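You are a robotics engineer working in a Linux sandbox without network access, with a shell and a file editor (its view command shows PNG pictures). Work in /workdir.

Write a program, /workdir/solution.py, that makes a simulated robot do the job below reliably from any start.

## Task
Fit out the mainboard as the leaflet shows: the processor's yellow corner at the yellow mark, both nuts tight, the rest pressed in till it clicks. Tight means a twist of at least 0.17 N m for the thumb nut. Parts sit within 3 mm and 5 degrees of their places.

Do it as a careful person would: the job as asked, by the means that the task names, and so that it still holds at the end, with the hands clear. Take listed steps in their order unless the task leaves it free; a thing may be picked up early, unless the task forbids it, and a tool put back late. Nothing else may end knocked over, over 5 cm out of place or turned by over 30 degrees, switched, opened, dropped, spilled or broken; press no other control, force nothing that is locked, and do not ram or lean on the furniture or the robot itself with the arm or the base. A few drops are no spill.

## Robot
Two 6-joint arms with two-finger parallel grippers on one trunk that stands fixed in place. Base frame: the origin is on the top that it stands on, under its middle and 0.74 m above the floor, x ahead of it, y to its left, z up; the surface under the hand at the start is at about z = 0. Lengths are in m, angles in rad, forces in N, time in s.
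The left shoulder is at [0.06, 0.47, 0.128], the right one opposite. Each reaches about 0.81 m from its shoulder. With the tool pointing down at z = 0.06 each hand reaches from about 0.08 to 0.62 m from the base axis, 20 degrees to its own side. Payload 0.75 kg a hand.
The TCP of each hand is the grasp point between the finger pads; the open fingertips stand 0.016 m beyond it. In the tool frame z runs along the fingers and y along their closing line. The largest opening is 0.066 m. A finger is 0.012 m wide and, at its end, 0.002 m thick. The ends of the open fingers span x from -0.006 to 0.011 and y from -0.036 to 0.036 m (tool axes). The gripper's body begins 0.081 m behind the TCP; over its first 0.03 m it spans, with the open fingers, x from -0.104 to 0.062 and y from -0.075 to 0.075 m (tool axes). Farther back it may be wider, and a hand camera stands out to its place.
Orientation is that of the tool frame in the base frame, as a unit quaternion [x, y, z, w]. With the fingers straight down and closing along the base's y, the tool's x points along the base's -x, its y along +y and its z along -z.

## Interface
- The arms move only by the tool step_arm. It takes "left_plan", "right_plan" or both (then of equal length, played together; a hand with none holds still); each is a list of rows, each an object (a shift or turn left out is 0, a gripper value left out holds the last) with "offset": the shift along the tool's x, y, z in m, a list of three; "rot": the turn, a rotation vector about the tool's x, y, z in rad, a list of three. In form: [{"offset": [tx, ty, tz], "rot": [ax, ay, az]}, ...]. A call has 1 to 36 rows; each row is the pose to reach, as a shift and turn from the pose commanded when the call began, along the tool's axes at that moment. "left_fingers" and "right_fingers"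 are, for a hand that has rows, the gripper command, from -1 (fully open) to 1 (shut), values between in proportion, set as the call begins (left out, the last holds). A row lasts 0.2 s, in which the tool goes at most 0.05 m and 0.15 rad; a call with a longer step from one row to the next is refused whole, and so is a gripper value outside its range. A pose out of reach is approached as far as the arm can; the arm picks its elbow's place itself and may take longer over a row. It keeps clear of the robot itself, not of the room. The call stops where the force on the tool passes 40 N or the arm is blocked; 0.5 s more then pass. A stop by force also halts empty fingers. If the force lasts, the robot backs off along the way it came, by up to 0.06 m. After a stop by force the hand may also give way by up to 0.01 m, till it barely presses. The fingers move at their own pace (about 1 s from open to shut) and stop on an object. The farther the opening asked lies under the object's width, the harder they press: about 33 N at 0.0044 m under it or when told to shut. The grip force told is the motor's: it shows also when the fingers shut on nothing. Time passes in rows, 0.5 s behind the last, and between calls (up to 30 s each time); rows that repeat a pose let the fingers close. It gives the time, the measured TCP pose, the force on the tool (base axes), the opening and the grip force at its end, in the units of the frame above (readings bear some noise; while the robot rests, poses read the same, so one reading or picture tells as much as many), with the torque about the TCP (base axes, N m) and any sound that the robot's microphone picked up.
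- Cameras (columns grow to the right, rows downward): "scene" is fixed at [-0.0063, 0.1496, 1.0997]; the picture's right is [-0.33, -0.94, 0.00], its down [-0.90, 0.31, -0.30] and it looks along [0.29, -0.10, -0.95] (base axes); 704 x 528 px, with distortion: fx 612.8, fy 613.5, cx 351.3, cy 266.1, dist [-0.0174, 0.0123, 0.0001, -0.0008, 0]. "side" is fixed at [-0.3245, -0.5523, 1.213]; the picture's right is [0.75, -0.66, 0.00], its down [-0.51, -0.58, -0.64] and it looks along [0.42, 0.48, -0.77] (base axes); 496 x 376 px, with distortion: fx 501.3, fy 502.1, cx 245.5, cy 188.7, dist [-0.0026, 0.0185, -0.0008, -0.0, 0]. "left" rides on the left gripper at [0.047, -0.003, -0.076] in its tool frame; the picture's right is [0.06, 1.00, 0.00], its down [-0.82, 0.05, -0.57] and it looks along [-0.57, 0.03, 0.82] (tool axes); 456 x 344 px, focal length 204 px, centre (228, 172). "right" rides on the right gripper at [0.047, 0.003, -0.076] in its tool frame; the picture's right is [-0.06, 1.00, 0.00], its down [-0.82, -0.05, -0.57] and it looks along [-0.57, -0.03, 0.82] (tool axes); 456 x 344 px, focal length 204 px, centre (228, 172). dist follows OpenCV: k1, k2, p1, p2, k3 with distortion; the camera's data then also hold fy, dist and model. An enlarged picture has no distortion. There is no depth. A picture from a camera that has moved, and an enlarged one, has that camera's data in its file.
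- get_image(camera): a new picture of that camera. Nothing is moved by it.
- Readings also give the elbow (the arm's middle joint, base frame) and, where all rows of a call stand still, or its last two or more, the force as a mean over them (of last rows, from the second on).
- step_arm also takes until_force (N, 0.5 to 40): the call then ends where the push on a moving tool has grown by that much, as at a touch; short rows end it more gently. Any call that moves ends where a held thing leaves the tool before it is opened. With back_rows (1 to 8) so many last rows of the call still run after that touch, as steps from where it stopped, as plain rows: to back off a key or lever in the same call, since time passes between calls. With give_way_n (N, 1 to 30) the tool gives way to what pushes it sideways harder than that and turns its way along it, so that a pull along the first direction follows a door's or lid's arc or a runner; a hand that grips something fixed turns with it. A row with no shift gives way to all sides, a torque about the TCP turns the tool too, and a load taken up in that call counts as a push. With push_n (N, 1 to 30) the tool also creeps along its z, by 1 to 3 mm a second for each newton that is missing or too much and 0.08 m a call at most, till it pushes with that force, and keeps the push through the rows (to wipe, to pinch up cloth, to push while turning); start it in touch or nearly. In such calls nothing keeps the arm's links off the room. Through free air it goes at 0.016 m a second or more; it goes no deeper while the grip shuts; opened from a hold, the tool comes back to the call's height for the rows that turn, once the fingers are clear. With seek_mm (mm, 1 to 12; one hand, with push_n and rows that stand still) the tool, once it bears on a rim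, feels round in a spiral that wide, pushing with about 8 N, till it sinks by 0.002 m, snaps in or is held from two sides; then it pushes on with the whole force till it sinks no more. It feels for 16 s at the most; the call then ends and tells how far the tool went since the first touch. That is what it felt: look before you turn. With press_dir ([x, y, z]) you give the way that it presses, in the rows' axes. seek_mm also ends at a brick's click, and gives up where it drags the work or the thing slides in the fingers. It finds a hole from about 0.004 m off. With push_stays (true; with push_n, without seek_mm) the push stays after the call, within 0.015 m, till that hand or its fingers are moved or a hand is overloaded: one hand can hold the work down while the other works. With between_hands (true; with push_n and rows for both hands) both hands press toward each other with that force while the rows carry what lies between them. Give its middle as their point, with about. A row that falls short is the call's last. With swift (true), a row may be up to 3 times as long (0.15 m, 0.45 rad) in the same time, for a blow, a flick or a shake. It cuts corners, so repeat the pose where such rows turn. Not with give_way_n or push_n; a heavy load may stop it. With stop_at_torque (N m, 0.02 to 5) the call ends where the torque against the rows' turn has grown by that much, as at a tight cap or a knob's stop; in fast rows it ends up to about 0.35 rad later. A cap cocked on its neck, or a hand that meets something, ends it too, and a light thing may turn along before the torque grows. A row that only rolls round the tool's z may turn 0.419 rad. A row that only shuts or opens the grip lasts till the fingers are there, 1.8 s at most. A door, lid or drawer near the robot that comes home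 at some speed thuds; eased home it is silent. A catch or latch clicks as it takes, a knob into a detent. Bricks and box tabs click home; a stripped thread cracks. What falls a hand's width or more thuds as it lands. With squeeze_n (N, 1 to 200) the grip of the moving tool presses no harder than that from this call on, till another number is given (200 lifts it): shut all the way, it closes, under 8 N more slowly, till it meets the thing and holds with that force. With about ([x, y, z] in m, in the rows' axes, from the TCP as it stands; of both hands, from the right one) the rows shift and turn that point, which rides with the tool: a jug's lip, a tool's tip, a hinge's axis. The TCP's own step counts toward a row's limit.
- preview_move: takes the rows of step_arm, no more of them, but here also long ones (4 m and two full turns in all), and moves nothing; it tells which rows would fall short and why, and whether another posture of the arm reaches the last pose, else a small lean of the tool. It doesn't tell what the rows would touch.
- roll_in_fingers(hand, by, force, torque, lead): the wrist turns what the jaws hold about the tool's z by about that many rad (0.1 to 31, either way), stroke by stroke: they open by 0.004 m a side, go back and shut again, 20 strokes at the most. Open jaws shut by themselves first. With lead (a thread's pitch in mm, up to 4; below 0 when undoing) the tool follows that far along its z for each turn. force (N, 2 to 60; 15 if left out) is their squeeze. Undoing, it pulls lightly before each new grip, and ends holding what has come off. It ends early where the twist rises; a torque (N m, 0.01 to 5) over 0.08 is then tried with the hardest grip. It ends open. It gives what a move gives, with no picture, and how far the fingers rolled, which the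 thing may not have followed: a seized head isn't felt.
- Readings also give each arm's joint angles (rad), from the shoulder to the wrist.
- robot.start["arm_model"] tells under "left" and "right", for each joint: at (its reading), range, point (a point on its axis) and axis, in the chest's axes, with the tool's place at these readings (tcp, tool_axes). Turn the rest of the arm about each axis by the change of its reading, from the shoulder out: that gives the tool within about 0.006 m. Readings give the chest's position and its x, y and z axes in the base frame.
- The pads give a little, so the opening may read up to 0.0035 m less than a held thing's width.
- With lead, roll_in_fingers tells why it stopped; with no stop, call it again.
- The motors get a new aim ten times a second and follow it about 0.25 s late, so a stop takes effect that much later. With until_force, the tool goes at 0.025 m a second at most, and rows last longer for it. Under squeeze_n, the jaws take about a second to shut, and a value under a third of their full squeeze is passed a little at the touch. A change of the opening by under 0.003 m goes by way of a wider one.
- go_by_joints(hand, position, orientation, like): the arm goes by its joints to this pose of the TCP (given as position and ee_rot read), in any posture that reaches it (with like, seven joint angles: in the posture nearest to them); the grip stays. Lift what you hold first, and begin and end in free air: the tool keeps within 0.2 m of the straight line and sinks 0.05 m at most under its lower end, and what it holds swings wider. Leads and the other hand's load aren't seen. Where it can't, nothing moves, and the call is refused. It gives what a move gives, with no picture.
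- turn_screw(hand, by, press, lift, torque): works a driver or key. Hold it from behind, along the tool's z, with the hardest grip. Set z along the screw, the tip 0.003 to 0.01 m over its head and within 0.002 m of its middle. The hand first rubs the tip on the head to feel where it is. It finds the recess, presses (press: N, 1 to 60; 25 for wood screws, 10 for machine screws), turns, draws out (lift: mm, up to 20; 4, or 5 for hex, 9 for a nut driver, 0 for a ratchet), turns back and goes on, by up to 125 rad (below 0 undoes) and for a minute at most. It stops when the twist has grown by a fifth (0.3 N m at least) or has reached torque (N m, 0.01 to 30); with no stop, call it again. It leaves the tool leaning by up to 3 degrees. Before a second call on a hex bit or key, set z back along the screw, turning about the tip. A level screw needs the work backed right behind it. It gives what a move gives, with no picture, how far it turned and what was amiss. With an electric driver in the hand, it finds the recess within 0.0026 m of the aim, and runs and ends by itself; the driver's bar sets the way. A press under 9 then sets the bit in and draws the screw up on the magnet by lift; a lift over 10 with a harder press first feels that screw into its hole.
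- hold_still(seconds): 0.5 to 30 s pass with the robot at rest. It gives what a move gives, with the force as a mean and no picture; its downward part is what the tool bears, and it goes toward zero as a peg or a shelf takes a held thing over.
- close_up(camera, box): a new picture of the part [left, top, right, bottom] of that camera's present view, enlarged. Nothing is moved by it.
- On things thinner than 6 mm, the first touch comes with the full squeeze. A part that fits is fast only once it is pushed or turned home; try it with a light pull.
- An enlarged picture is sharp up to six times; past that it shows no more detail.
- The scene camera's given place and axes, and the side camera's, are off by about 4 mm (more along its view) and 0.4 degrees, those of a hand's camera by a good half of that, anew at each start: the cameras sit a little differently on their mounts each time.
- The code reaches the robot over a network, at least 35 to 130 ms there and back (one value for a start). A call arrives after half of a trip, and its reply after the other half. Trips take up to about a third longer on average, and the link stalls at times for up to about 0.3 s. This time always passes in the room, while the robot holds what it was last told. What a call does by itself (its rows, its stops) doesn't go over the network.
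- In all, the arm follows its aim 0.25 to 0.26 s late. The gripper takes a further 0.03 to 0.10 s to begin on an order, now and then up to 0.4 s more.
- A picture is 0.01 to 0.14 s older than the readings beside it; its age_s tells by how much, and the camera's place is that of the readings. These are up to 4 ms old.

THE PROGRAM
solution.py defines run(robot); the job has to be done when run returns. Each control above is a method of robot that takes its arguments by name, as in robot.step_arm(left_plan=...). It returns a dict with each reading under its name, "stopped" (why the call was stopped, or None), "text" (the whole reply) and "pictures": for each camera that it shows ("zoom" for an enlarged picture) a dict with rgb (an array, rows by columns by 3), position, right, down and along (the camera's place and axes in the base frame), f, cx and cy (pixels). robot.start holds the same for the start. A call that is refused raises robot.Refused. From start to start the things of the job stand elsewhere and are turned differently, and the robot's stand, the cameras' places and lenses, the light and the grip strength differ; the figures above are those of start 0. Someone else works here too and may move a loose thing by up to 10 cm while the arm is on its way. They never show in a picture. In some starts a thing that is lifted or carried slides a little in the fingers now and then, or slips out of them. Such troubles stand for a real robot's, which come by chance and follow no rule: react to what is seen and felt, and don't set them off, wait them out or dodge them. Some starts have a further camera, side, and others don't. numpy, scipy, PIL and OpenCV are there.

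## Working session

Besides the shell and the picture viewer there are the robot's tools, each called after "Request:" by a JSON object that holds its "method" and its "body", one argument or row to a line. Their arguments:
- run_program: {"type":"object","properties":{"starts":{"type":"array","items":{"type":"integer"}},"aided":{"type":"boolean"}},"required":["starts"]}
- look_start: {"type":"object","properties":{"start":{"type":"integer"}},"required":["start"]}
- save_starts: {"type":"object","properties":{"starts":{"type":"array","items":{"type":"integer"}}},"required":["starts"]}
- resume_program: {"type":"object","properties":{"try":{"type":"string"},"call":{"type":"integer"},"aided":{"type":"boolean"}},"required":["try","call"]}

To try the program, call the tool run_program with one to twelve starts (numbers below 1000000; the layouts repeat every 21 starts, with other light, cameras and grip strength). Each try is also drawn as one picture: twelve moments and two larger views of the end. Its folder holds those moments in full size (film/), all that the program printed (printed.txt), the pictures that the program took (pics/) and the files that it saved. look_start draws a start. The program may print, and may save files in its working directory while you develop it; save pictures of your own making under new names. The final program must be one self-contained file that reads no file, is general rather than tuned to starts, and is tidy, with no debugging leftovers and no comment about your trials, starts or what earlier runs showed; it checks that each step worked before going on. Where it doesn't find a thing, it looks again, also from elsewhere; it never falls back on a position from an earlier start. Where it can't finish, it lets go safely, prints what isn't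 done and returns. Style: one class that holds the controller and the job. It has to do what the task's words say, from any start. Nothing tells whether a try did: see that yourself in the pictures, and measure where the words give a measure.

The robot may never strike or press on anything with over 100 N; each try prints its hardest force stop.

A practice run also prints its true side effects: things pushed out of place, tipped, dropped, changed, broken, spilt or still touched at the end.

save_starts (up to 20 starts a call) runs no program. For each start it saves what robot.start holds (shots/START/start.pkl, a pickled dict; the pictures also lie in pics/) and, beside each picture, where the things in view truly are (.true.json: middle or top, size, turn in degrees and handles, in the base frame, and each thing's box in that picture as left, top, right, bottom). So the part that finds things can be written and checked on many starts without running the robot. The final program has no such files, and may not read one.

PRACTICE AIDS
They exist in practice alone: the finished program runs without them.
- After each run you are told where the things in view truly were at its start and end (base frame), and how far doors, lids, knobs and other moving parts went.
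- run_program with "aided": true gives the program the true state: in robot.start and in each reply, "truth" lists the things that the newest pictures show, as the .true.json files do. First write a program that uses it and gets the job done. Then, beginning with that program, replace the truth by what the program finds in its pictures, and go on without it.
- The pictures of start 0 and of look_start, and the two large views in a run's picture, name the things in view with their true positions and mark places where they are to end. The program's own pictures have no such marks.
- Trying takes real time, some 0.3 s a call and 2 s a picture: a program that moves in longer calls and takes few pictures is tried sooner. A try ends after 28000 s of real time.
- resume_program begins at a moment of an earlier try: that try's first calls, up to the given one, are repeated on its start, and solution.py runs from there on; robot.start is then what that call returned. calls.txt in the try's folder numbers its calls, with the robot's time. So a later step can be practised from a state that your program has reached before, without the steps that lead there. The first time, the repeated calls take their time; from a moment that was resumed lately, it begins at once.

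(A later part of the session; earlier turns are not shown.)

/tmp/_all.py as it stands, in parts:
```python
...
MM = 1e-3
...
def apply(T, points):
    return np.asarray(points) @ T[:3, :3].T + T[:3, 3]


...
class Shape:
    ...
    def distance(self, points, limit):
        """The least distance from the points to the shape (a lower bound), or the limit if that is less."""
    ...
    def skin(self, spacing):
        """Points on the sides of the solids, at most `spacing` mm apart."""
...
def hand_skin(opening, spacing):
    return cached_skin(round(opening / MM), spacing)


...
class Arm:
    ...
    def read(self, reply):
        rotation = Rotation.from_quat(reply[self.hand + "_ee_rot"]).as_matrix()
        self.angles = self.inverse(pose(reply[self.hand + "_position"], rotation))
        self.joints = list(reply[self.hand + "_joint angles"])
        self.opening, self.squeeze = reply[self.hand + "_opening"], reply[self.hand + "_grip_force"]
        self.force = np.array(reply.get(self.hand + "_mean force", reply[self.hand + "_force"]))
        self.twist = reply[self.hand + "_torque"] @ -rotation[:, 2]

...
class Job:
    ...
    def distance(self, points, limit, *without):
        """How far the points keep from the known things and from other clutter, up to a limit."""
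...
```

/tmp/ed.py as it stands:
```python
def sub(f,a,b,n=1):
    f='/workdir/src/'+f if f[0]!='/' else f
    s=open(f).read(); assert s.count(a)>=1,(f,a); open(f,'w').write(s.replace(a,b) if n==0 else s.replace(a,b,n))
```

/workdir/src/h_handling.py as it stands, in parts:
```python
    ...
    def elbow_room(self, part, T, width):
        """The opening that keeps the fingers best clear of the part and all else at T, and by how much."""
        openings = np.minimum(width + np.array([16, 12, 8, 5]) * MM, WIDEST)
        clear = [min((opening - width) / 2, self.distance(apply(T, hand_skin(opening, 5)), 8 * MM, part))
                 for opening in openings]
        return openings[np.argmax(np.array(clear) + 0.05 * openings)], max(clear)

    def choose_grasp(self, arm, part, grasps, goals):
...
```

```bash
cd /workdir && cat src/f_motion.py src/d_arm.py src/x_dev.py
```

```text
# ---------------------------------------------------------------- the job

class Trouble(Exception):
    """A step did not work out."""


class Job:
    """Controls the robot and fits out the mainboard."""

    def __init__(self, robot):
        self.robot = robot
        self.arms = self.left, self.right = Arm("left", robot.start), Arm("right", robot.start)
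        self.tints = {name: tint_of(picture["rgb"]) for name, picture in robot.start["pictures"].items()}
        self.board, self.holder, self.rest, self.parts = Thing(BOARD), Thing(HOLDER), Thing(REST), kit()
        self.cooler = self.parts[1]
        self.fixtures = [Thing(POLE, np.eye(4))] + [Thing(ARM_BASE, flat_pose(*arm.shoulder[:2])) for arm in self.arms]
        self.leaflets, self.overview, self.clutter = [], None, np.ones(Chart.grid(Chart.CELL).shape[:2])
        self.clicks, self.setbacks, self.random = 0, 0, np.random.RandomState(0)

    # ------------------------------------------------------------ moving

    def call(self, control, **arguments):
        """Uses one of the robot's controls and takes in its readings and sounds."""
        try:
            reply = getattr(self.robot, control)(**arguments)
        except self.robot.Refused as refusal:
            raise Trouble(f"the robot refused a call ({refusal})") from None
        for arm in self.arms:
            if arm.hand + "_position" in reply:
                arm.read(reply)
        sounds = " ".join(line for line in reply["text"].splitlines() if "heard" in line)
        self.clicks += "snap" in sounds or "click" in sounds
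        if "pop" in sounds:
            for part in self.parts:
                part.fast = part.fast and not part.force
        return reply

    def send(self, arm, aims, opening=None, **options):
        """One call that commands these angles, row by row."""
        steps = gap(inv(arm.forward(arm.aim)) @ arm.forward(np.array(aims)), np.eye(4))
        options[arm.hand + "_plan"] = [{"offset": list(step[:3]), "rot": list(step[3:])} for step in steps]
        if opening is not None:
            options[arm.hand + "_fingers"] = float(np.clip(1 - 2 * opening / WIDEST, -1, 1))
        reply = self.call("step_arm", **options)
        arm.aim = aims[-1]
        return reply

    def play(self, arm, aims, **options):
        """Commands any number of rows. Returns why the arm stopped short, if it did."""
        aims = list(np.linspace(arm.aim, aims[0], 2 + int(abs(aims[0] - arm.aim).max() / 0.025))[1:-1]) + list(aims)
        for first in range(0, len(aims), 36):
            reply = self.send(arm, aims[first:first + 36], **options)
            stopped = reply["stopped"] or ("out of reach" in reply["text"] and "out of reach")
            if stopped:
                arm.aim = arm.angles
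                return stopped
        return None

    def follow(self, arm, path, pace=1.0, rest=1, wrench=None, **options):
        """Runs through a list of angles, in free air or pushing with a wrench. Returns why it stopped short, if so."""
        path = np.vstack([arm.angles, path])
        steps = gap(arm.forward(path[1:]), arm.forward(path[:-1]))
        length = np.r_[0, np.cumsum(np.maximum(norm(steps[:, :3]) / 0.034, norm(steps[:, 3:]) / 0.11) + 1e-6)]
        marks = np.linspace(0, length[-1], 2 + int(length[-1] / pace))
        path = np.stack([np.interp(marks, length, joint) for joint in path.T], 1)
        aims = list(arm.aims(path, np.zeros(6) if wrench is None else wrench))
        stopped = self.play(arm, aims + aims[-1:] * (rest + (length[-1] > 1)), **options)
        if wrench is None and not stopped:
            arm.sag = np.clip(arm.sag + (arm.angles - path[-1]) * np.clip(length[-1] / 3, 0.4, 0.9), *arm.SAG)
        return stopped

    def line(self, arm, goal, pace=1.0, **options):
        return self.follow(arm, arm.straight(arm.tool(), goal), pace, **options)

    def push(self, arm, goal, force, sway):
        """Leans on the goal with a downward force (N), which sways once round an ellipse to overcome friction."""
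        aim = arm.aims(np.array([arm.angles, arm.solve(goal)]), np.zeros(6))[0]
        angles = np.arange(6) * np.pi / 3
        forces = np.vstack([np.c_[np.sin(angles), np.cos(angles)] @ sway, np.zeros((2, 3))]) - force * UP
        return self.play(arm, aim + arm.give(np.c_[forces, np.cross(goal[:3, :3] @ TIP, forces)]))

    def ease(self, arm):
        """Stops pushing."""
        self.follow(arm, [arm.angles], wrench=np.zeros(6))

    def settle(self, arm, goal, within=0.7 * MM, tries=3):
        """Corrects in free air till the fingertips are at their goal."""
        for _ in range(tries):
            miss = gap(goal @ pose(TIP), arm.tool() @ pose(TIP))
            if norm(miss[:3]) < within and norm(miss[3:]) < within / (60 * MM):
                break
            self.line(arm, goal)

    def grip(self, arm, opening, **options):
        rows = 2 + int(abs(opening - arm.opening) / (12 * MM))
        return self.send(arm, [arm.aim] * rows, opening, **options)

    def route(self, arm, goal, opening=None):
        """A clear way to the goal: straight up, over in an arch and straight down."""
        share = np.linspace(0, 1, 32)[1:-1, None]
        arches = (0, 0), (0.12, 0), (0.25, 0.15), (0.4, 0.35), (0.45, 0.15), (0.7, 0.6), (0.8, 0.3), (0, -0.25)
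        for margin, (lean, bend), height in itertools.product((0.03, 0.012), arches, (0, 0.11, 0.15, 0.2)):
            up, down = (arm.rising(T, height) for T in (arm.tool(), goal))
            over = up[-1] + (down[-1] - up[-1]) * share
            over += np.sin(np.pi * share) ** 0.7 * (0, -lean, bend, 0, lean - bend, 0)
            over[:, 4] = np.minimum(over[:, 4], 2.1 + abs(np.cos(np.pi * share[:, 0])))
            path = np.vstack([up, over, down[::-1]])
            if self.is_clear(arm, path, opening, margin):
                return path
        raise Trouble("no clear way for the arm")

    def travel(self, arm, goal, opening=None):
        if self.follow(arm, self.route(arm, goal, opening), opening=opening):
            raise Trouble("the arm was stopped on its way")

    def park(self, arm, swung=0.75):
        """Takes the hand out of the way of the work and of the scene camera."""
        goal = flat_pose(*arm.shoulder[:2], 0.3, swung * np.sign(arm.shoulder[1])) @ pose(X * 0.19, turn(Y * np.pi))
        if norm(gap(goal, arm.tool())[:3]) > 0.05:
            self.travel(arm, goal)
            self.anchor(arm)

    def anchor(self, arm):
        """Commands the pose that is on record outright; all other commands count from the one before."""
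        T = arm.forward(arm.aim)
        with contextlib.suppress(Trouble):
            if self.call("go_by_joints", hand=arm.hand, position=list(T[:3, 3]), like=arm.joints,
                         orientation=list(Rotation.from_matrix(T[:3, :3]).as_quat()))["stopped"]:
                arm.aim = arm.angles

    def employ(self, arm):
        """Makes ready to work with one arm alone."""
        self.park(self.right if arm is self.left else self.left)
        if not arm.calibrated:
            self.calibrate(arm)

    # ------------------------------------------------------------ keeping clear

    def things(self, *without):
        held = (self.left.load, self.right.load)
        return [thing for thing in [self.board, self.holder, self.rest] + self.fixtures + self.leaflets + self.parts
                if thing.pose is not None and thing not in without + held]

    def scenery(self, *without):
        """All that may hide or lie behind a thing in a picture, as (shape, pose) pairs."""
        return ([(thing.shape, thing.pose) for thing in self.things(*without)]
                + [(arm.load.shape, arm.tool() @ arm.grasp) for arm in self.arms if arm.load and arm.load not in without])

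    def clearance(self, points, limit, *without):
        """How far the points keep from the table and all that is on it, up to a limit."""
        return self.distance(points, min(limit, points[:, 2].min()), *without)

    def distance(self, points, limit, *without):
        """How far the points keep from the known things and from other clutter, up to a limit."""
        cells = np.clip((points[:, :2] - Chart.AREA[0]) // Chart.CELL, 0, np.array(self.clutter.shape) - 1).astype(int)
        aside = np.hypot(self.clutter[cells[:, 0], cells[:, 1]], np.maximum(points[:, 2] - 0.04, 0)) - 2 * MM
        limit = min(limit, aside.min())
        low, high = points.min(0), points.max(0)
        for thing in self.things(*without):
            middle = apply(thing.pose, thing.shape.middle)
            if norm(np.clip(middle, low, high) - middle) < norm(thing.shape.high - thing.shape.middle) + limit:
                limit = thing.shape.distance(apply(inv(thing.pose), points), limit)
        return limit

    def is_clear(self, arm, path, opening, margin):
        """Whether the hand and its load keep the margin from everything, or at least come no closer than at the ends."""
        if arm.room(path).min() < min(0, arm.room(path[0])):
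            return False
        opening = max(arm.opening, opening or 0)
        if not arm.fouls_base(path[0], opening) and any(arm.fouls_base(angles, opening) for angles in path[1:-1:2]):
            return False
        points = hand_skin(opening, 15)
        if arm.load:
            points = np.vstack([points, apply(arm.grasp, arm.load.skin)])
        tools = arm.tool(path)
        ends = [self.clearance(apply(tools[k], points), margin) - 2 * MM for k in (0, -1)]
        for T in tools[1:-1]:
            wanted = min(margin, *(end + 0.4 * norm(T[:2, 3] - tools[k][:2, 3]) for end, k in zip(ends, (0, -1))))
            if self.clearance(apply(T, points), wanted) < wanted:
                return False
        return True


# ---------------------------------------------------------------- arms

class Arm:
    """The kinematics of one arm, and what has been learnt of the errors in its readings.

    Angles are those that the readings imply. The errors are a shift of the base (3), offsets of the
    joints (6) and a step of the camera on its mount (6); they are fitted to sightings of the board.
    """

    DOUBT = np.r_[15 * MM, 15 * MM, 7 * MM, 0.035, 0.012, 0.012, 0.08, 0.04, 0.04, [2.7 * MM] * 3, [0.3 * DEG] * 3]
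    NOISE = np.diag([0.6 * MM] * 3 + [0.15 * DEG] * 3) ** 2
    PLAY = np.array([0.005, 0.0095, 0.0055, 0.001, 0.001, 0.004])
    SAG = np.array([[-7, -2, -4, -12, -8, -10], [7, 32, 24, 12, 8, 10]]) * 1e-3
    STIFFNESS = np.array([60, 250, 240, 42, 60, 20])

    def __init__(self, hand, start):
        self.hand, model = hand, start["arm_model"][hand]
        T, points, limits = pose(start["chest position"]), [], []
        for at, span, point, axis in zip(*(np.array(model[key]) for key in ("at", "range", "point", "axis"))):
            if span[1] > span[0]:
                points.append(apply(T, point))
                limits.append(np.sort(span * np.sign(np.sum(T[:3, :3] @ axis))))
                T = T @ pose(point, turn(-at * axis / norm(axis))) @ pose(-point)
        self.shoulder, self.upper = points[1], (points[2] - points[1]) * (1, 0, 1)
        self.forearm, self.palm = norm(points[4] - points[2]), norm(apply(T, model["tcp"]) - points[4])
        self.low, self.high = np.array(limits).T
        self.errors, self.covariance, self.sightings = np.zeros(15), np.diag(self.DOUBT ** 2), []
        self.read(start)
        self.lens = View(start["pictures"][hand])
        self.mount = inv(self.forward(self.angles)) @ self.lens.pose
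        self.sag = self.SAG.mean(0)
        self.aim = self.angles - self.sag
        self.load, self.grasp, self.jolted, self.calibrated = None, None, False, False

    def read(self, reply):
        rotation = Rotation.from_quat(reply[self.hand + "_ee_rot"]).as_matrix()
        self.angles = self.inverse(pose(reply[self.hand + "_position"], rotation))
        self.joints = list(reply[self.hand + "_joint angles"])
        self.opening, self.squeeze = reply[self.hand + "_opening"], reply[self.hand + "_grip_force"]
        self.force = np.array(reply.get(self.hand + "_mean force", reply[self.hand + "_force"]))
        self.twist = reply[self.hand + "_torque"] @ -rotation[:, 2]

    def elbow(self, angles):
        return self.shoulder + Rotation.from_euler("ZY", angles[..., :2]).as_matrix() @ self.upper

    def forward(self, angles):
        forearm = Rotation.from_euler("ZY", np.stack([angles[..., 0], angles[..., 1] + angles[..., 2]], -1))
        rotation = (forearm * Rotation.from_euler("ZYZ", angles[..., 3:])).as_matrix()
        return pose(self.elbow(angles) + self.forearm * forearm.apply(UP) + self.palm * rotation[..., 2], rotation)

    def inverse(self, T):
        """The angles with the elbow up and the wrist bent forward; out of reach, the elbow passes its limit."""
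        wrist = T[..., :3, 3] - self.palm * T[..., :3, 2] - self.shoulder
        upper, lean, length = norm(self.upper), np.arctan2(self.upper[0], self.upper[2]), norm(wrist)
        bend = np.arccos(np.clip((length ** 2 - upper ** 2 - self.forearm ** 2) / (2 * upper * self.forearm), -1, 1))
        waist = np.arctan2(wrist[..., 1], wrist[..., 0])
        pitch = (np.arctan2(norm(wrist[..., :2]), wrist[..., 2])
                 - np.arctan2(self.forearm * np.sin(bend), upper + self.forearm * np.cos(bend)))
        forearm = Rotation.from_euler("ZY", np.stack([waist, pitch + bend], -1)).as_matrix()
        R = np.swapaxes(forearm, -1, -2) @ T[..., :3, :3]
        return np.stack([waist, pitch - lean, bend + lean, np.arctan2(R[..., 1, 2], R[..., 0, 2]),
                         np.arccos(np.clip(R[..., 2, 2], -1, 1)), np.arctan2(R[..., 2, 1], -R[..., 2, 0])], -1)

    def tool(self, angles=None, errors=None):
        """Where the tool truly is."""
        angles, errors = self.angles if angles is None else angles, self.errors if errors is None else errors
        return shifted(self.forward(angles + errors[3:9]), errors[:3])

    def body(self):
        """The arm's links and hand as (shape, pose) pairs."""
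        tool = self.tool()
        joints = [self.shoulder, self.elbow(self.angles), apply(tool, -self.palm * UP)]
        return ([(LINK, pose(a, swing(UP, b - a))) for a, b in zip(joints, joints[1:])]
                + [(HAND_BODY, tool), (fingers(self.opening, 3), tool)])

    def camera(self, angles=None, errors=None):
        errors = self.errors if errors is None else errors
        return self.tool(angles, errors) @ nudged(self.mount, errors[9:])

    def view(self):
        self.lens.pose = self.camera()
        return self.lens

    def solve(self, T):
        """The angles that bring the tool truly to T."""
        return self.inverse(shifted(T, -self.errors[:3])) - self.errors[3:9]

    def straight(self, start, goal):
        """The angles along a straight way of the tool."""
        step = gap(goal, start)
        return self.solve(nudged(start, np.linspace(0, step, 2 + int(norm(step[:3]) / 0.01 + norm(step[3:]) / 0.05))[1:]))

    def rising(self, T, height):
        """The angles on the way straight up from T to this height, as far as the arm goes."""
        path = self.solve(shifted(T, UP * np.arange(0, max(height - T[2, 3], 1e-6), 0.01)[:, None]))
        return path[:1 + np.cumprod(self.room(path[1:]) > 0.03).sum()] if len(path) > 1 else path

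    def aims(self, path, wrench):
        """The commands for a list of angles: each joint is led by its play and by what it yields to the wrench."""
        recent = path[1:] - path[np.maximum(np.arange(1, len(path)) - 3, 0)]
        return path[1:] - self.sag + self.PLAY * np.clip(recent / 0.002, -1, 1) + self.give(wrench)

    def give(self, wrench):
        """How far the commands must lead the joints for the tool to push with this wrench."""
        return wrench @ gap(self.forward(self.angles + 1e-6 * np.eye(6)), self.forward(self.angles)).T / 1e-6 / self.STIFFNESS

    def room(self, angles):
        """How far (rad) the angles stay inside the range in which the arm moves well."""
        low = np.maximum(self.low, [-2.0, -1.5, 0.5, -2.2, 0.3, -3.0])
        both = np.stack([angles, angles + self.errors[3:9]])
        return np.minimum(both - low, np.minimum(self.high, [2.0, 1.2, 2.9, 2.2, 2.2, 3.0]) - both).min((0, -1))

    def fouls_base(self, angles, opening):
        """Whether the hand would come nearer to the arm's own base than the robot lets it."""
        points = apply(self.forward(angles), hand_skin(opening, 15))
        allowed = np.interp(points[:, 2], (0.02, 0.05, 0.1, 0.2, 0.25), (0.127, 0.119, 0.103, 0.103, 0.05))
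        return np.any(norm(points[:, :2] - self.shoulder[:2]) < allowed)

    def slopes(self, angles):
        here = self.camera(angles)
        return np.stack([gap(self.camera(angles, self.errors + 1e-6 * e), here) for e in np.eye(15)], -1) / 1e-6

    def camera_doubt(self, angles):
        slopes = self.slopes(angles)
        return slopes @ self.covariance @ np.swapaxes(slopes, -1, -2) + self.NOISE

    def learn(self, angles, camera, covariance):
        """Takes in that the camera was found at this pose, and fits the errors anew."""
        self.sightings.append((angles, camera, np.linalg.inv(covariance + self.NOISE)))
        angles, cameras, firmness = map(np.array, zip(*self.sightings))
        for step in range(4):
            miss, slopes = gap(cameras, self.camera(angles)), self.slopes(angles)
            weight = 1 / (1 + (step > 1) * np.einsum("ni,nij,nj->n", miss, firmness, miss) / 20)
            pull = np.einsum("n,nik,nij->nkj", weight, slopes, firmness)
            self.covariance = np.linalg.inv(np.diag(self.DOUBT ** -2.0) + (pull @ slopes).sum(0))
            self.errors = self.errors + self.covariance @ (np.einsum("nkj,nj->k", pull, miss)
                                                           - self.errors / self.DOUBT ** 2)
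import pickle, time, os, traceback
np.set_printoptions(precision=2,suppress=True,linewidth=220)
class Dev(Job):
    def __init__(s,robot):
        super().__init__(robot); s.f=open('log.txt','w'); s.notes=[]; s.n=0; s.t=robot.start['time']; s.calls=[]; s.truth={}; s.t0=time.time()
    def log(s,*a): print('[%d %.1f]'%(s.n,s.t),*a,file=s.f,flush=True)
    def call(s,control,**k):
        s.n+=1; r=super().call(control,**k); s.t=r.get('time',s.t)
        for t in r.get('truth') or []: s.truth.setdefault(t['name'],[]).append((s.n,t))
        if control=='close_up':
            if 'heard' in r['text']: s.log('IMAGE heard',r['text'][-200:])
            return r
        s.calls.append((s.n,control,{a:b for a,b in k.items() if 'plan' not in a},s.left.aim.copy(),s.left.angles.copy(),s.left.force,r['text']))
        extra=[l for l in r['text'].splitlines() if not l.startswith(('left_','right_','time','chest','truth','left joints allow','right joints allow','stops so far'))]
        if extra or r['stopped']: s.log('  reply',control,r['stopped'],'|',' '.join(extra)[:400])
        return r
    def note(s,what,arm,views,fit,others):
        s.notes.append(dict(n=s.n,what=what,hand=arm and arm.hand,views=[(cv2.imencode('.jpg',np.clip(v.rgb,0,255).astype(np.uint8),[1,97,cv2.IMWRITE_JPEG_SAMPLING_FACTOR,0x111111])[1],v.f,v.centre,v.pose.copy()) for v in views],pose=fit.pose,score=fit.score,
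            others=[([k for k,v in globals().items() if v is sh] or [sh.solids],T) for sh,T in list(others)+views[0].blinds],tool=arm and arm.tool(),angles=arm and arm.angles,opening=arm and arm.opening))
        s.log('fit',len(s.notes)-1,what,'score %.2f count %d'%(fit.score,fit.count))
    def save(s,part):
        if "MOCK" in globals(): return
        arms={a.hand:dict({k:v for k,v in a.__dict__.items() if k not in('lens','load')},load=a.load and a.load.name) for a in s.arms}
        parts=[{k:getattr(p,k) for k in('pose','seat','seats','merit','fast')} for p in s.parts]
        pickle.dump(dict(arms=arms,parts=parts,n=s.n,things=[t.pose for t in(s.board,s.holder,s.rest)],leaflets=[t.pose for t in s.leaflets],clutter=s.clutter.astype(np.float16)),open('%s%d.pkl'%(part.name.replace(' ','_'),s.setbacks),'wb'))
        s.dump()
    def dump(s):
        if "MOCK" not in globals(): pickle.dump(dict(notes=s.notes,calls=s.calls,truth=s.truth),open('log.pkl','wb'))
def mmdeg(g): return g/np.r_[[MM]*3,[DEG]*3]
def where(s,a,seat): return mmdeg(gap(inv(seat)@a.tool()@a.grasp,np.eye(4)))
def revive(robot,run,name):
    class F:
        start=pickle.load(open(f'/workdir/runs/{run}/start.pkl','rb'))
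        def __getattr__(_,n): return getattr(robot,n)
    s=Dev(F()); S=pickle.load(open(f'/workdir/runs/{run}/{name}.pkl','rb'))
    for a in s.arms: a.__dict__.update(S['arms'][a.hand]); a.load=a.load and [p for p in s.parts if p.name==a.load][0]
    for p,d in zip(s.parts,S['parts']): p.__dict__.update(d)
    s.board.pose,s.holder.pose,s.rest.pose=S['things']; s.leaflets=[Thing(LEAFLET,T) for T in S['leaflets']]; s.clutter=S['clutter'].astype(float); s.n=S['n']; s.overview=1; return s
def run(robot):
    if 'RESUME' in globals(): s=revive(robot,*RESUME)
    else:
        if "MOCK" not in globals(): pickle.dump(dict(robot.start),open('start.pkl','wb'))
        s=Dev(robot)
    try: experiment(s) if 'experiment' in globals() else s.work()
    except Exception: s.log(traceback.format_exc()); print("CRASH")
    s.log('END real %.0f cpu %.0f'%(time.time()-s.t0,time.process_time())); s.dump()
```

```bash
cd /workdir && cat src/g_finding.py src/g_seeing.py src/b_models.py
```

```text
    # ------------------------------------------------------------ finding things

    def shoot(self, camera, box):
        """An enlarged picture of a part of a camera's view."""
        picture = self.call("close_up", camera=camera, box=[int(v) for v in box])["pictures"]["zoom"]
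        if camera == "scene":
            return View(picture, self.tints[camera], self.left.body() + self.right.body())
        arm = getattr(self, camera)
        view = View(picture, self.tints[camera], [(fingers(arm.opening, 1.5), arm.tool())])
        view.pose = arm.camera()
        return view

    def chart(self, camera, whole):
        """Takes enlarged pictures of all the table that shows in a camera's whole view."""
        pixels = whole.project(Chart.grid(0.02).reshape(-1, 3))
        pixels, size = pixels[whole.holds(pixels)], whole.size / 2.6
        last = np.maximum(pixels.max(0) - size, 0)
        first = np.minimum(pixels.min(0), last)
        corners = itertools.product(*map(np.linspace, first, last, 2 + ((last - first) / (0.82 * size)).astype(int)))
        boxes = [(*corner, *(corner + size)) for corner in corners
                 if np.all(abs(pixels - corner - size / 2) < 0.41 * size, 1).any()]
        return Chart([self.shoot(camera, box) for box in [(0, 0, *whole.size)] + boxes])

    def charts(self):
        """Yields charts of the table: by the scene camera with the left arm in two places, then by the left hand."""
        for swung in (0.75, 1.9):
            self.park(self.right), self.park(self.left, swung)
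            self.overview = self.chart("scene", View(self.robot.start["pictures"]["scene"]))
            self.leaflets += [Thing(LEAFLET, T) for T in self.overview.leaflets()
                              if all(abs(T[1, 3] - known.pose[1, 3]) > 0.3 for known in self.leaflets)]
            self.place_board(self.spot(self.overview, self.board))
            if self.board.pose is not None:
                self.holder.pose = self.spot(self.overview, self.holder)
                yield self.overview
        if self.board.pose is None:
            raise Trouble("the board is nowhere to be seen")
        self.employ(self.left)
        for place in ((0.22, 0.3, 0), (0.42, 0.44, 0), (0.44, 0.14, 0), (0.2, -0.02, 0), (0.4, -0.08, 0)):
            self.face(self.left, np.array(place), 0.3)
            chart = self.chart("left", self.left.view())
            if self.holder.pose is None:
                self.holder.pose = self.spot(chart, self.holder)
            yield chart

    def survey(self, wanted, upset=False):
        """Looks for these parts till all are surely found; they may have been upset."""
        for number, chart in enumerate(self.charts()):
            for fallen in (False, False, True)[:2 + upset]:
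                self.identify(chart, [part for part in wanted if part.merit < SURE], fallen)
            if all(part.merit >= SURE for part in wanted) and (self.leaflets or number):
                break
        self.clutter = self.overview.clutter(self.scenery())

    def spot(self, chart, thing):
        """The pose of the board or the holder; it stays what it was unless the chart clearly shows another."""
        others = self.scenery(self.board, self.holder, *self.parts)
        (likeness, guess), = chart.candidates(thing.shape, yawed(np.eye(4), 1), 1, chart.hidden_by(others))
        fit = max((Fit(chart.views[:1], thing.shape, guess @ T, spread(4, 6, 0.1, 0.05), others, 800)
                   for T in yawed(np.eye(4), 1)[::6]), key=lambda fit: fit.score)
        self.log('spot', len(thing.shape.solids), '%.2f %.2f' % (likeness, fit.score), fit.pose[:2, 3] * 1e3, yaw_of(fit.pose) / DEG)
        if likeness < 0.33 or fit.score < 0.25:
            return thing.pose
        if thing.pose is not None and norm(apply(fit.pose, thing.shape.corners) - apply(thing.pose, thing.shape.corners)).max() < 6 * MM:
            return thing.pose
        return flat_pose(*fit.pose[:2, 3], 0, yaw_of(fit.pose))

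    def matches(self, chart, part, fallen):
        """The places in a chart that look like the part, as it is laid out or else fallen, each as (merit, pose)."""
        unsure = [other for other in self.parts if other.merit < SURE]
        on_board = chart.hidden_by([(BOARD, self.board.pose)])
        barred = chart.hidden_by(self.scenery(self.board, self.holder, self.rest, *unsure) + part.decoys)
        rests = [T for rest in (part.faces if fallen else part.rests)
                 for T in yawed(rest, len(part.seats) if rest[2, 2] > 0.9 else 1)]
        guesses = chart.candidates(part.shape, rests, 5, barred | on_board)
        if fallen:
            guesses += chart.candidates(part.shape, shifted(np.array(rests), UP * 0.024), 3, barred | ~on_board)
        guesses = [(likeness, T, spread(4, 6, 4, 8) if fallen or T[2, 2] < 0.9 else spread(4, 6, 0.4, 0.1))
                   for likeness, T in guesses]
        if self.holder.pose is not None and not fallen:
            guesses += [(0.8, self.holder.pose @ slot, spread(1.5, 1, 0.4, 0.5)) for slot in part.slots]
        others, found = self.scenery(self.rest, *unsure), []
        for likeness, T, doubt in guesses:
            view = chart.view_of(part.shape, T)
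            fit = locate(view, part.shape, T, doubt, others, 600)
            found.append((likeness * fit.score * hue_match(view, part.shape, fit.pose, others), fit.pose))
        return found

    def identify(self, chart, parts, fallen):
        """Gives these parts the best places in a chart that no other part has a better claim to."""
        kinds = {part.shape: part for part in parts}
        found = {shape: self.matches(chart, part, fallen) for shape, part in kinds.items()}
        claims = [(merit, T, part) for part in parts for merit, T in found[part.shape]]
        for merit, T, part in sorted(claims, key=lambda claim: -claim[0]):
            rivals = [other for other in self.parts if other is not part and other.pose is not None
                      and other.shape.distance(apply(inv(other.pose) @ T, part.shape.middle[None]), MM) < MM]
            if merit > max([0.04, part.merit] + [other.merit for other in rivals]):
                for other in rivals:
                    other.pose, other.merit = None, 0
                part.pose, part.merit = T, merit
        self.log('identify', fallen, *['%s %.2f %s' % (p.name, p.merit, p.pose is not None and (np.round(apply(p.pose, p.shape.middle) * 1e3), np.round(p.pose[2, :3], 1))) for p in parts]) if parts else None

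    def inspect(self, part):
        """Looks at a loose part from close by, and finds just how it lies. Returns whether it is there."""
        middle, others = apply(part.pose, part.shape.middle), self.scenery(part, self.rest)
        still = spread(5, 5, 0.4, 0.1) if part.pose[2, 2] > 0.999 else spread(5, 5, 3, 4)
        for _ in range(2):
            self.face(self.left, middle, 0.17)
            view = self.look(self.left, apply(part.pose, part.around(0.04)))
            fits = [(locate(view, part.shape, part.pose @ twin, doubt, others, 2000), handicap)
                    for twin in part.look_alikes() for doubt, handicap in ((still, 0), (spread(6, 6, 7, 10), 0.07))]
            merits = [(fit.score - handicap) * hue_match(view, part.shape, fit.pose, others) for fit, handicap in fits]
            fit = fits[np.argmax(merits)][0]
            self.note('inspect ' + part.name, self.left, [view], fit, others)
            self.log('  merits', np.array(merits), mmdeg(gap(fit.pose, part.pose)))
            if max(merits) > 0.22:
                part.pose, part.merit = fit.pose, 1
                return True
        return False

    def find(self, part):
        """Makes sure where a loose part is; if it is not where it was, the whole table is searched."""
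        if part.pose is None or not self.inspect(part):
            part.pose, part.merit = None, 0
            self.survey([part], upset=True)
            if part.pose is None or not self.inspect(part):
                part.decoys = [] if part.pose is None else part.decoys + [(part.shape, part.pose)]
                part.pose, part.merit = None, 0
                raise Trouble("it is nowhere to be seen")

    # ------------------------------------------------------------ seeing with a hand's camera

    def look(self, arm, points=None):
        """A picture from the hand, enlarged around the points if there are any."""
        whole = arm.view()
        pixels = np.array([(0, 0), whole.size]) if points is None else np.clip(whole.project(points), 0, whole.size)
        half = whole.size / 2 * np.clip(np.max(np.ptp(pixels, axis=0) / whole.size), 0.2, 1)
        middle = np.clip((pixels.min(0) + pixels.max(0)) / 2, half, whole.size - half)
        return self.shoot(arm.hand, (*(middle - half), *(middle + half)))

    def vantages(self, arm, centre, near, far, lean):
        """Postures in which the hand's camera looks at a point from so far away, leaning by up to so much."""
        around, spin, leans, distances = self.random.rand(4, 4000, 1)
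        back = turn(UP * around * 2 * np.pi) @ turn(X * leans * lean)
        tools = pose(centre + back[..., 2] * (near + (far - near) * distances),
                     back @ turn(UP * spin * 2 * np.pi) @ turn(X * (np.pi + 0.15))) @ inv(arm.mount)
        postures, margin = arm.solve(tools), 0.03 if arm.calibrated else 0.06
        postures = [angles for angles in postures[(arm.room(postures) > 0.15) & (abs(postures[:, 3]) < 1.3)][:200]
                    if self.clearance(apply(arm.tool(angles), hand_skin(WIDEST, 15)), margin) >= margin
                    and not arm.fouls_base(angles, WIDEST)]
        if not postures:
            raise Trouble("the hand's camera cannot be brought there")
        return np.array(postures)

    def face(self, arm, centre, distance, lean=0.2):
        """Brings the hand's camera to look at a point from about so far and so steeply, and from a new side."""
        postures = self.vantages(arm, centre, distance - 0.02, distance + 0.12, 0.9)
        sights = arm.camera(postures)[:, :3, 3] - centre
        cost = (abs(np.arccos(sights[:, 2] / norm(sights)) - lean) + 6 * abs(norm(sights) - distance)
                + 0.2 * abs(postures - arm.angles).max(1) + (norm(sights + centre - arm.camera()[:3, 3]) < 0.05)
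                + 2 * (cast(self.scenery(), centre + UP * 0.03, sights - UP * 0.03)[0] < 1))
        self.travel(arm, arm.tool(postures[cost.argmin()]), WIDEST)

    def sight_board(self, arm, views):
        """Learns the arm's errors from the board. Returns the board's pose as the arm sees it from here."""
        camera, board = arm.camera(), self.board.pose
        there = lever(board[:3, 3] - camera[:3, 3])
        doubt = np.linalg.cholesky(there @ arm.camera_doubt(arm.angles) @ there.T) * 1.5
        others = self.scenery(self.board)
        fit = Fit(views, BOARD, board, doubt, others, 0)
        if fit.score < 0.62 or not arm.calibrated:
            wide = Fit(views[:1], BOARD, board, spread(10, 5, 0.5, 0.2) if arm.calibrated else doubt, others, 3000)
            wide = Fit(views, BOARD, wide.pose, spread(3, 1.5), others, 0)
            fit = wide if wide.score > fit.score + 0.1 or not arm.calibrated else fit
        self.note("board", arm, views, fit, others)
        if fit.score < (0.23 if arm.calibrated else 0.33):
            return None
        if arm.calibrated and norm(gap(fit.pose, board)[[0, 1, 5]] / (1, 1, 10)) > 2 * MM:
            self.log('BOARD MOVED', mmdeg(gap(fit.pose, board)))
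            self.place_board(flat_pose(*fit.pose[:2, 3], 0, yaw_of(fit.pose)))
        back = np.linalg.inv(there)
        seen = self.board.pose @ inv(fit.pose) @ camera
        arm.learn(arm.angles, seen, back @ fit.covariance @ back.T)
        for view in views:
            view.pose = arm.camera()
        return arm.camera() @ inv(seen) @ self.board.pose

    def place_board(self, T):
        self.board.pose = T
        for part in self.parts:
            if part.seat is not None:
                part.pose = T @ part.seat

    def calibrate(self, arm):
        """Looks at the board from postures that tell most about the arm's errors, till they are well known."""
        far = np.clip(norm(self.board.pose[:3, 3] - arm.shoulder) / 0.25 - 2, 0, 1)
        postures = self.vantages(arm, self.board.pose[:3, 3], 0.22, 0.3 + 0.1 * far, 0.7 + 0.3 * far)
        for _ in range(min(12, len(postures))):
            gain = np.linalg.slogdet(arm.camera_doubt(postures))[1]
            best = np.argmax(gain - 1.2 * abs(postures - arm.angles).max(1))
            self.travel(arm, arm.tool(postures[best]), WIDEST)
            self.sight_board(arm, [self.look(arm), self.look(arm, apply(self.board.pose, BOARD.corners * 0.6))])
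            postures = np.delete(postures, best, 0)
            if len(arm.sightings) >= 6:
                arm.calibrated = True
                self.log('errors', arm.hand, arm.errors * 1e3)
                return
        raise Trouble("the hand's camera does not find the board")

    def sight_part(self, arm, part, doubt):
        """Finds a lying part anew from close by. Returns whether it is there."""
        views = [self.look(arm, apply(part.pose, part.around()))]
        others = self.scenery(part)
        fit = locate(views[0], part.shape, part.pose, doubt, others, 1500)
        self.note(part.name, arm, views, fit, others)
        if fit.score > 0.25:
            part.pose = fit.pose
        return fit.score > 0.25

    def sight_load(self, arm, view):
        """Finds how the part sits between the fingers; it is taken to have slid only where that shows clearly."""
        tool, others = arm.tool(), self.scenery(arm.load)
        axes = lever(tool[:3, :3] @ (arm.grasp[:3, 3] - TIP)) @ np.kron(np.eye(2), tool[:3, :3])
        firm, loose, wild = (
            locate(view, arm.load.shape, tool @ arm.grasp, axes * doubt * np.repeat((MM, DEG), 3), others, 800)
            for doubt in ((0.5, 1.2, 1.2, 0.5, 0.15, 0.6), (3, 1.2, 4, 1, 4, 1), (6, 3, 6, 5, 10, 4)))
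        fit = loose if loose.score > firm.score + 0.05 or arm.jolted else firm
        fit = wild if wild.score > fit.score + 0.12 else fit
        self.note("held " + arm.load.name, arm, [view], fit, others)
        self.log('  firm %.2f loose %.2f wild %.2f' % (firm.score, loose.score, wild.score), mmdeg(gap(inv(tool) @ fit.pose, arm.grasp)))
        if fit.score > 0.25:
            arm.grasp, arm.jolted = inv(tool) @ fit.pose, False
        return fit.score > 0.25

    def sight_seated(self, arm, part, board=None):
        """How far a part on the board is from its seat, in the seat's axes, and that seat's pose as the arm sees it."""
        view = self.look(arm, apply(self.board.pose @ part.seat, part.around()))
        if board is None:
            board = self.need_board(arm, [self.look(arm), view])
        others = [(shape, board @ inv(self.board.pose) @ T) for shape, T in self.scenery(part)]
        fit = Fit([view], part.shape, board @ part.seat, spread(1.5, 1.5, 3, 2), others, 1500)
        self.note('seated ' + part.name, arm, [view], fit, others)
        miss = gap(inv(board @ part.seat) @ fit.pose, np.eye(4))
        self.log('SEATED', part.name, '%.2f' % fit.score, mmdeg(miss))
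        return (miss if fit.score > 0.25 else np.ones(6)), board @ part.seat

    def need_board(self, arm, views):
        board = self.sight_board(arm, views)
        if board is None:
            self.overview = None
            raise Trouble("the board is not where it was seen")
        return board


# ---------------------------------------------------------------- the kit (mm)

SIDES = (-1, 1)


def board_solids():
    """The board on its rig; x and y run as on the leaflet's view from above."""
    solids = [block(0, 0, 200, 200, 0, 7.6, "white/metal"), block(0, 0, 180, 180, 18.4, 20, "blue"),
              block(-22, 22, 44.1, 44.1, 20, 22.8, "black/navy"), block(-22, 22, 34.9, 34.9, 22.8, 22.9, "pins"),
              prism([(-54, -10), (-44.9, -10), (-54, -0.9)], 20, 20.1, "yellow"),
              block(37, -69, 19.8, 19.8, 20, 21.8, "black/navy"),
              block(73, -68, 16.7, 9.3, 20, 33, "metal/mirror"), block(73, -68, 14.4, 7, 33, 33.05, "navy"),
              block(21, -30, 4.8, 4.8, 20, 22.3, "white/metal"), disc(21, -30, 1, 22.3, 27.2, "gold", 6)]
    solids += [block(-80, y, 19.8, 20.8, 20, 35.6, "metal/mirror") for y in (5, 32, 59)]
    solids += [block(x, 18, 8.7, 135.7, 20, 26.9, "black/navy") for x in (45, 75)]
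    solids += [block(-36, y, 87.7, 8.7, 20, 26.9, "black/navy") for y in (-48, -76)]
    for a in SIDES:
        solids += [disc(84 * a, 84 * b, 3.1, 20, 21.1, "metal", 12) for b in SIDES]
        solids += [disc(-22 + a * (11.5 + 7.5 * k), 81.1, 2.85, 20, 25.6, "metal/mirror", 8) for k in range(4)]
        solids += [block(-22 + 21.05 * a, 22, 2, 44.1, 22.8, 25.7, "black/navy")]
        solids += [block(-22 + 15.5 * b, 22 + 21.05 * a, 13.1, 2, 22.8, 25.7, "black/navy") for b in SIDES]
        solids += [disc(-22, 22 + 43 * a, 5.4, 20, 30.6, "metal/mirror"),
                   disc(-22, 22 + 43 * a, 2.4, 30.6, 51.5, "metal", 12)]
    return solids


BOARD = Shape(board_solids())
HOLDER = Shape([block(0, 0, 119.8, 223.8, 0.6, 16, "foam"), block(46, 30, 13, 5.5, 16, 16.05, "navy")]
               + [block(0, y, 84, 3.25, 16, 16.05, "navy") for y in (-60, -100)]
               + [block(x, 30, 3.25, 132, 16, 16.05, "navy") for x in (-30, 10)])
REST = Shape([block(0, 0, 30, 30, -14, 0, "copper")])
PROCESSOR = Shape([block(0, 0, 37.6, 37.6, 0, 1.3, "moss"), block(0, 0, 29.9, 29.9, 1.3, 6, "metal"),
                   prism([(-14.9, -14.9), (-5.3, -14.9), (-14.9, -5.3)], 6, 6.05, "yellow")])
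COOLER = Shape([block(0, 0, 52, 51.7, 4.5, 9.5, "copper"), block(0, 0, 52, 51.7, 9.5, 36.5, "fins"),
                block(0, 0, 21.6, 104, 2.8, 5, "metal")]
               + [disc(0, 43 * a, 3.7, 5, 5.05, "hole", 12) for a in SIDES]
               + [disc(20 * a, 20 * b, 1.4, 36.5, 42.7, "metal", 6) for a in SIDES for b in SIDES])
NUT = Shape([disc(0, 0, 12.05, 5.4, 15.8, "gold", 24), disc(0, 0, 9, 0, 5.4, "gold"),
             disc(0, 0, 2.82, 15.8, 15.85, "bore", 12)])
PITCH, THREAD = 0.7 * MM, 4.05 * MM
FAN = Shape([block(0, 0, 49.8, 49.8, 0.1, 14.9, "black"), disc(0, 0, 22, 14.9, 14.92, "blades", 24),
             disc(0, 0, 9.75, 14.9, 15, "orange")]
            + [disc(20 * a, 20 * b, 2.3, 14.9, 14.95, "navy", 10) for a in SIDES for b in SIDES])
BEEPER = Shape([disc(0, 0, 6.92, 0, 12.5, "black", 20), disc(0, 0, 4.5, 12.5, 13.05, "white/black"),
                disc(0, 0, 1.08, 13.05, 13.1, "black", 8)])
SINK = Shape([block(0, 0, 27.9, 27.9, 0.2, 2.2, "black"), block(0, 0, 27.9, 27.9, 2.2, 4.7, "groove/gold")]
             + [block((k - 3.5) * 3.79, 0, 1.47, 27.9, 4.7, 16.9, "gold/groove") for k in range(8)]
             + [block(14 * a, 0, 0.05, 27.9, 4.7, 16.88, "gold") for a in SIDES])
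MEMORY = Shape([block(0, 0, 132.8, 6.8, 6.3, 36, "red"), slab(-61.2, -47.2, -3.5, 3.5, 10, 36.1, "white"),
                block(0, 0, 128, 1.3, 0, 6.3, "gold")]
               + [block(20.25 + 7.03 * k, 0, 2.1, 7.2, 27.7, 36.2, "black") for k in range(6)])
STICK = Shape([block(0, 0, 17.8, 7.8, 12, 47, "yellow"), block(0, 0, 12, 4.5, 0, 12, "metal")])


def card_shape(board, shroud, port):
    return Shape([slab(-46, 46, -0.6, 0.6, 6, 50, board), slab(-27.9, 43.9, -4, 4, 6.3, 47.9, shroud),
                  slab(-47.2, -46, -8, 8, 8, 56, "metal"), slab(-46, -30, -5.9, 5.9, 20.1, 36, port),
                  slab(-40, -8.4, -0.6, 0.6, 0, 6, "gold"), slab(-5.4, 40, -0.6, 0.6, 0, 6, "gold")])


NETWORK_CARD, SOUND_CARD = card_shape("moss", "green", "metal"), card_shape("purple", "purple", "black")

ARM_BASE = Shape([disc(0, 0, 108, 0, 22, "hidden"), disc(0, 0, 85, 22, 175, "hidden")])
LINK = Shape([disc(0, 0, 48, -40, 340, "hidden")])
POLE = Shape([disc(0, 0, 48, 0, 30, "hidden"), disc(0, 0, 20, 30, 500, "hidden")])
LEAFLET = Shape([taper(block(0, 0, 193, 420, 0, 0, "hidden"), block(42, 0, 8, 420, 270, 270, "hidden"))])

# Places on a leaflet's face (sideways and up the sheet) that are printed on, and that are blank.
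PRINTED = ([(100 * a + u, 42 + w) for a in SIDES for u, w in ((0, 0), (22, 0), (-22, 0), (0, 20), (0, -18))]
           + [(u, w) for u in (-150, -50, 50, 150) for w in (125, 215)])
BLANK = ([(a * u, w) for a in SIDES for u in (25, 175) for w in (15, 42, 65)]
         + [(a * 205, w) for a in SIDES for w in (42, 125, 215)] + [(u, 285) for u in (-60, -120, -180)])

# Cross-sections of a finger in tool axes: z, the span in x, and the span in y beyond half the opening.
FINGER = [(-72, -20, 20, 7, 27), (-50, -28, 28, 6.7, 26), (-23, -18, 16.5, 4, 15), (16, -3, 6.5, 0, 1.5)]
HAND_BODY = Shape([slab(-18, 21, -75, 75, -98, -72, "hidden"), slab(40, 62, -12, 12, -96, -70, "hidden"),
                   slab(-112, 30, -26, 26, -138, -93, "hidden"), slab(-27, 27, -35, 35, -225, -138, "hidden")])


def fingers(opening, grow=0.0):
    solids, half = [], opening / MM / 2
    for side in SIDES:
        cuts = [slab(x0 - grow, x1 + grow, *sorted((side * (half + y0 - grow), side * (half + y1 + grow))),
                     z + grow * (z > 0), z + grow * (z > 0), "hidden") for z, x0, x1, y0, y1 in FINGER]
        solids += [taper(a, b) for a, b in zip(cuts, cuts[1:])]
    return Shape(solids)


@functools.lru_cache(maxsize=None)
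def cached_skin(opening, spacing):
    return np.vstack([fingers(opening * MM).skin(spacing), HAND_BODY.skin(3 * spacing)])


def hand_skin(opening, spacing):
    return cached_skin(round(opening / MM), spacing)
```

```bash
cd /workdir && cat > /tmp/e1.py <<'EOF'
exec(open('/tmp/ed.py').read())
sub('src/h_handling.py','''        clear = [min((opening - width) / 2, self.distance(apply(T, hand_skin(opening, 5)), 8 * MM, part))
                 for opening in openings]
        return openings[np.argmax(np.array(clear) + 0.05 * openings)], max(clear)
''','''        skins = [apply(T, hand_skin(opening, 5)) for opening in openings]
        clear = np.minimum((openings - width) / 2, [self.distance(skin, 8 * MM, part) for skin in skins])
        sunk = np.minimum([skin[:, 2].min() for skin in skins], 0)
        best = np.argmax(clear + 3 * sunk + 0.05 * openings)
        return openings[best], clear[best]
''')
EOF
python3 /tmp/e1.py; python3 tools/build.py src/x_dev.py; cat /tmp/sum.sh; time bash /tmp/sum.sh 10 0 2>&1 | head -40; grep TAKE /tmp/mock10/log.txt | head -20
```

```text
1852 lines
cd /workdir; for i in "$@"; do OMP_NUM_THREADS=1 python3 tools/mock.py $i 2>&1 | tr '\n' ';' | cut -c1-600; echo;  grep -E "TROU|Error|recover|File" /tmp/mock$i/log.txt | sed 's/\[[^]]*\]//' | uniq -c | head -6 | cut -c1-200; done
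Not done: the network card (neither hand can take it).;mock 10 sim 592 s, cpu 34 s;

     15  TROUBLE neither hand can take it
The mainboard is fitted out.;mock 0 sim 598 s, cpu 20 s;

[46 83.6] TAKE left processor tip [0.  0.  2.8] z [ 0.  0. -1.] cost 0.5 open 46 clear 8.0 low 16.8
[72 114.6] TAKE left cooler tip [ 0.  0. 22.] z [ 0.  0. -1.] cost 0.4 open 66 clear 7.0 low 22.0
[101 151.8] TAKE left first nut tip [ 0.   0.  10.5] z [ 0.  0. -1.] cost 0.3 open 40 clear 8.0 low 10.5
[131 194.6] TAKE left second nut tip [ 0.   0.  10.5] z [ 0.1  -0.18 -0.98] cost 2.8 open 29 clear 1.6 low 9.5
[161 240.2] TAKE left beeper tip [0. 0. 4.] z [ 0.  0. -1.] cost 0.2 open 30 clear 8.0 low 4.5
[189 279.8] TAKE left fan tip [0. 0. 4.] z [ 0.  0. -1.] cost 0.2 open 66 clear 8.0 low 4.5
[217 317.0] TAKE left first memory module tip [ 0.  0. 20.] z [ 0.21  0.   -0.98] cost 2.0 open 23 clear 8.0 low 29.0
[243 353.4] TAKE left second memory module tip [ 0.  0. 20.] z [ 0.59  0.   -0.81] cost 4.1 open 23 clear 6.0 low 27.2
[282 412.2] TAKE right sound card tip [-32.  -5.  25.] z [ 0. -1.  0.] cost 2.7 open 66 clear 8.0 low 1.0
[291 432.8] TAKE left sound card tip [ 0.  0. 27.] z [ 0.  0. -1.] cost 2.0 open 16 clear 3.1 low 132.4
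[320 481.0] TAKE left heat sink tip [ 0.   7.  11.5] z [ 0.   -0.21 -0.98] cost 1.7 open 44 clear 8.0 low 10.0
[343 510.0] TAKE left boot stick tip [ 0.  0. 30.] z [ 0.5   0.   -0.87] cost 3.0 open 23 clear 8.0 low 33.1Traceback (most recent call last):
  File "/tmp/e1.py", line 2, in <module>
    sub('src/h_handling.py','''        clear = [min((opening - width) / 2, self.distance(apply(T, hand_skin(opening, 5)), 8 * MM, part))
    ~~~^^^^^^^^^^^^^^^^^^^^^^^^^^^^^^^^^^^^^^^^^^^^^^^^^^^^^^^^^^^^^^^^^^^^^^^^^^^^^^^^^^^^^^^^^^^^^^^^^^^^^^^^^^^^^^^^^^^^^^^^^^^^^^^^^
                     for opening in openings]
                     ^^^^^^^^^^^^^^^^^^^^^^^^
    ...<5 lines>...
            return openings[best], clear[best]
            ^^^^^^^^^^^^^^^^^^^^^^^^^^^^^^^^^^
    ''')
    ^^^^
  File "<string>", line 3, in sub
FileNotFoundError: [Errno 2] No such file or directory: '/workdir/src/src/h_handling.py'

real	0m56.783s
user	0m53.961s
sys	0m0.416s
```

```bash
cd /workdir && sed -i "s#'src/h_handling.py'#'h_handling.py'#" /tmp/e1.py; cat /tmp/ed.py; python3 /tmp/e1.py; python3 tools/build.py src/x_dev.py; time bash /tmp/sum.sh 10 2>&1 | head -40; grep TAKE /tmp/mock10/log.txt | grep card | head -20
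```

```text
def sub(f,a,b,n=1):
    f='/workdir/src/'+f if f[0]!='/' else f
    s=open(f).read(); assert s.count(a)>=1,(f,a); open(f,'w').write(s.replace(a,b) if n==0 else s.replace(a,b,n))
1854 lines
The mainboard is fitted out.;mock 10 sim 607 s, cpu 17 s;

[272 400.6] TAKE right network card tip [32.  -1.6 25. ] z [ 0. -1.  0.] cost 9.2 open 55 clear 2.5 low -0.5
[281 415.8] TAKE left network card tip [ 0.  0. 27.] z [ 0.1   0.   -0.99] cost 1.5 open 20 clear 4.2 low 130.6
[311 464.8] TAKE right sound card tip [-32.  -5.  25.] z [ 0. -1.  0.] cost 2.7 open 66 clear 8.0 low 1.0
[320 485.4] TAKE left sound card tip [ 0.  0. 27.] z [ 0.  0. -1.] cost 2.0 open 16 clear 3.1 low 132.4
real	0m17.655s
user	0m16.796s
sys	0m0.178s
```

```bash
cd /workdir && cp -r src /tmp/src_ctx10a
```

```text
(no output)
```

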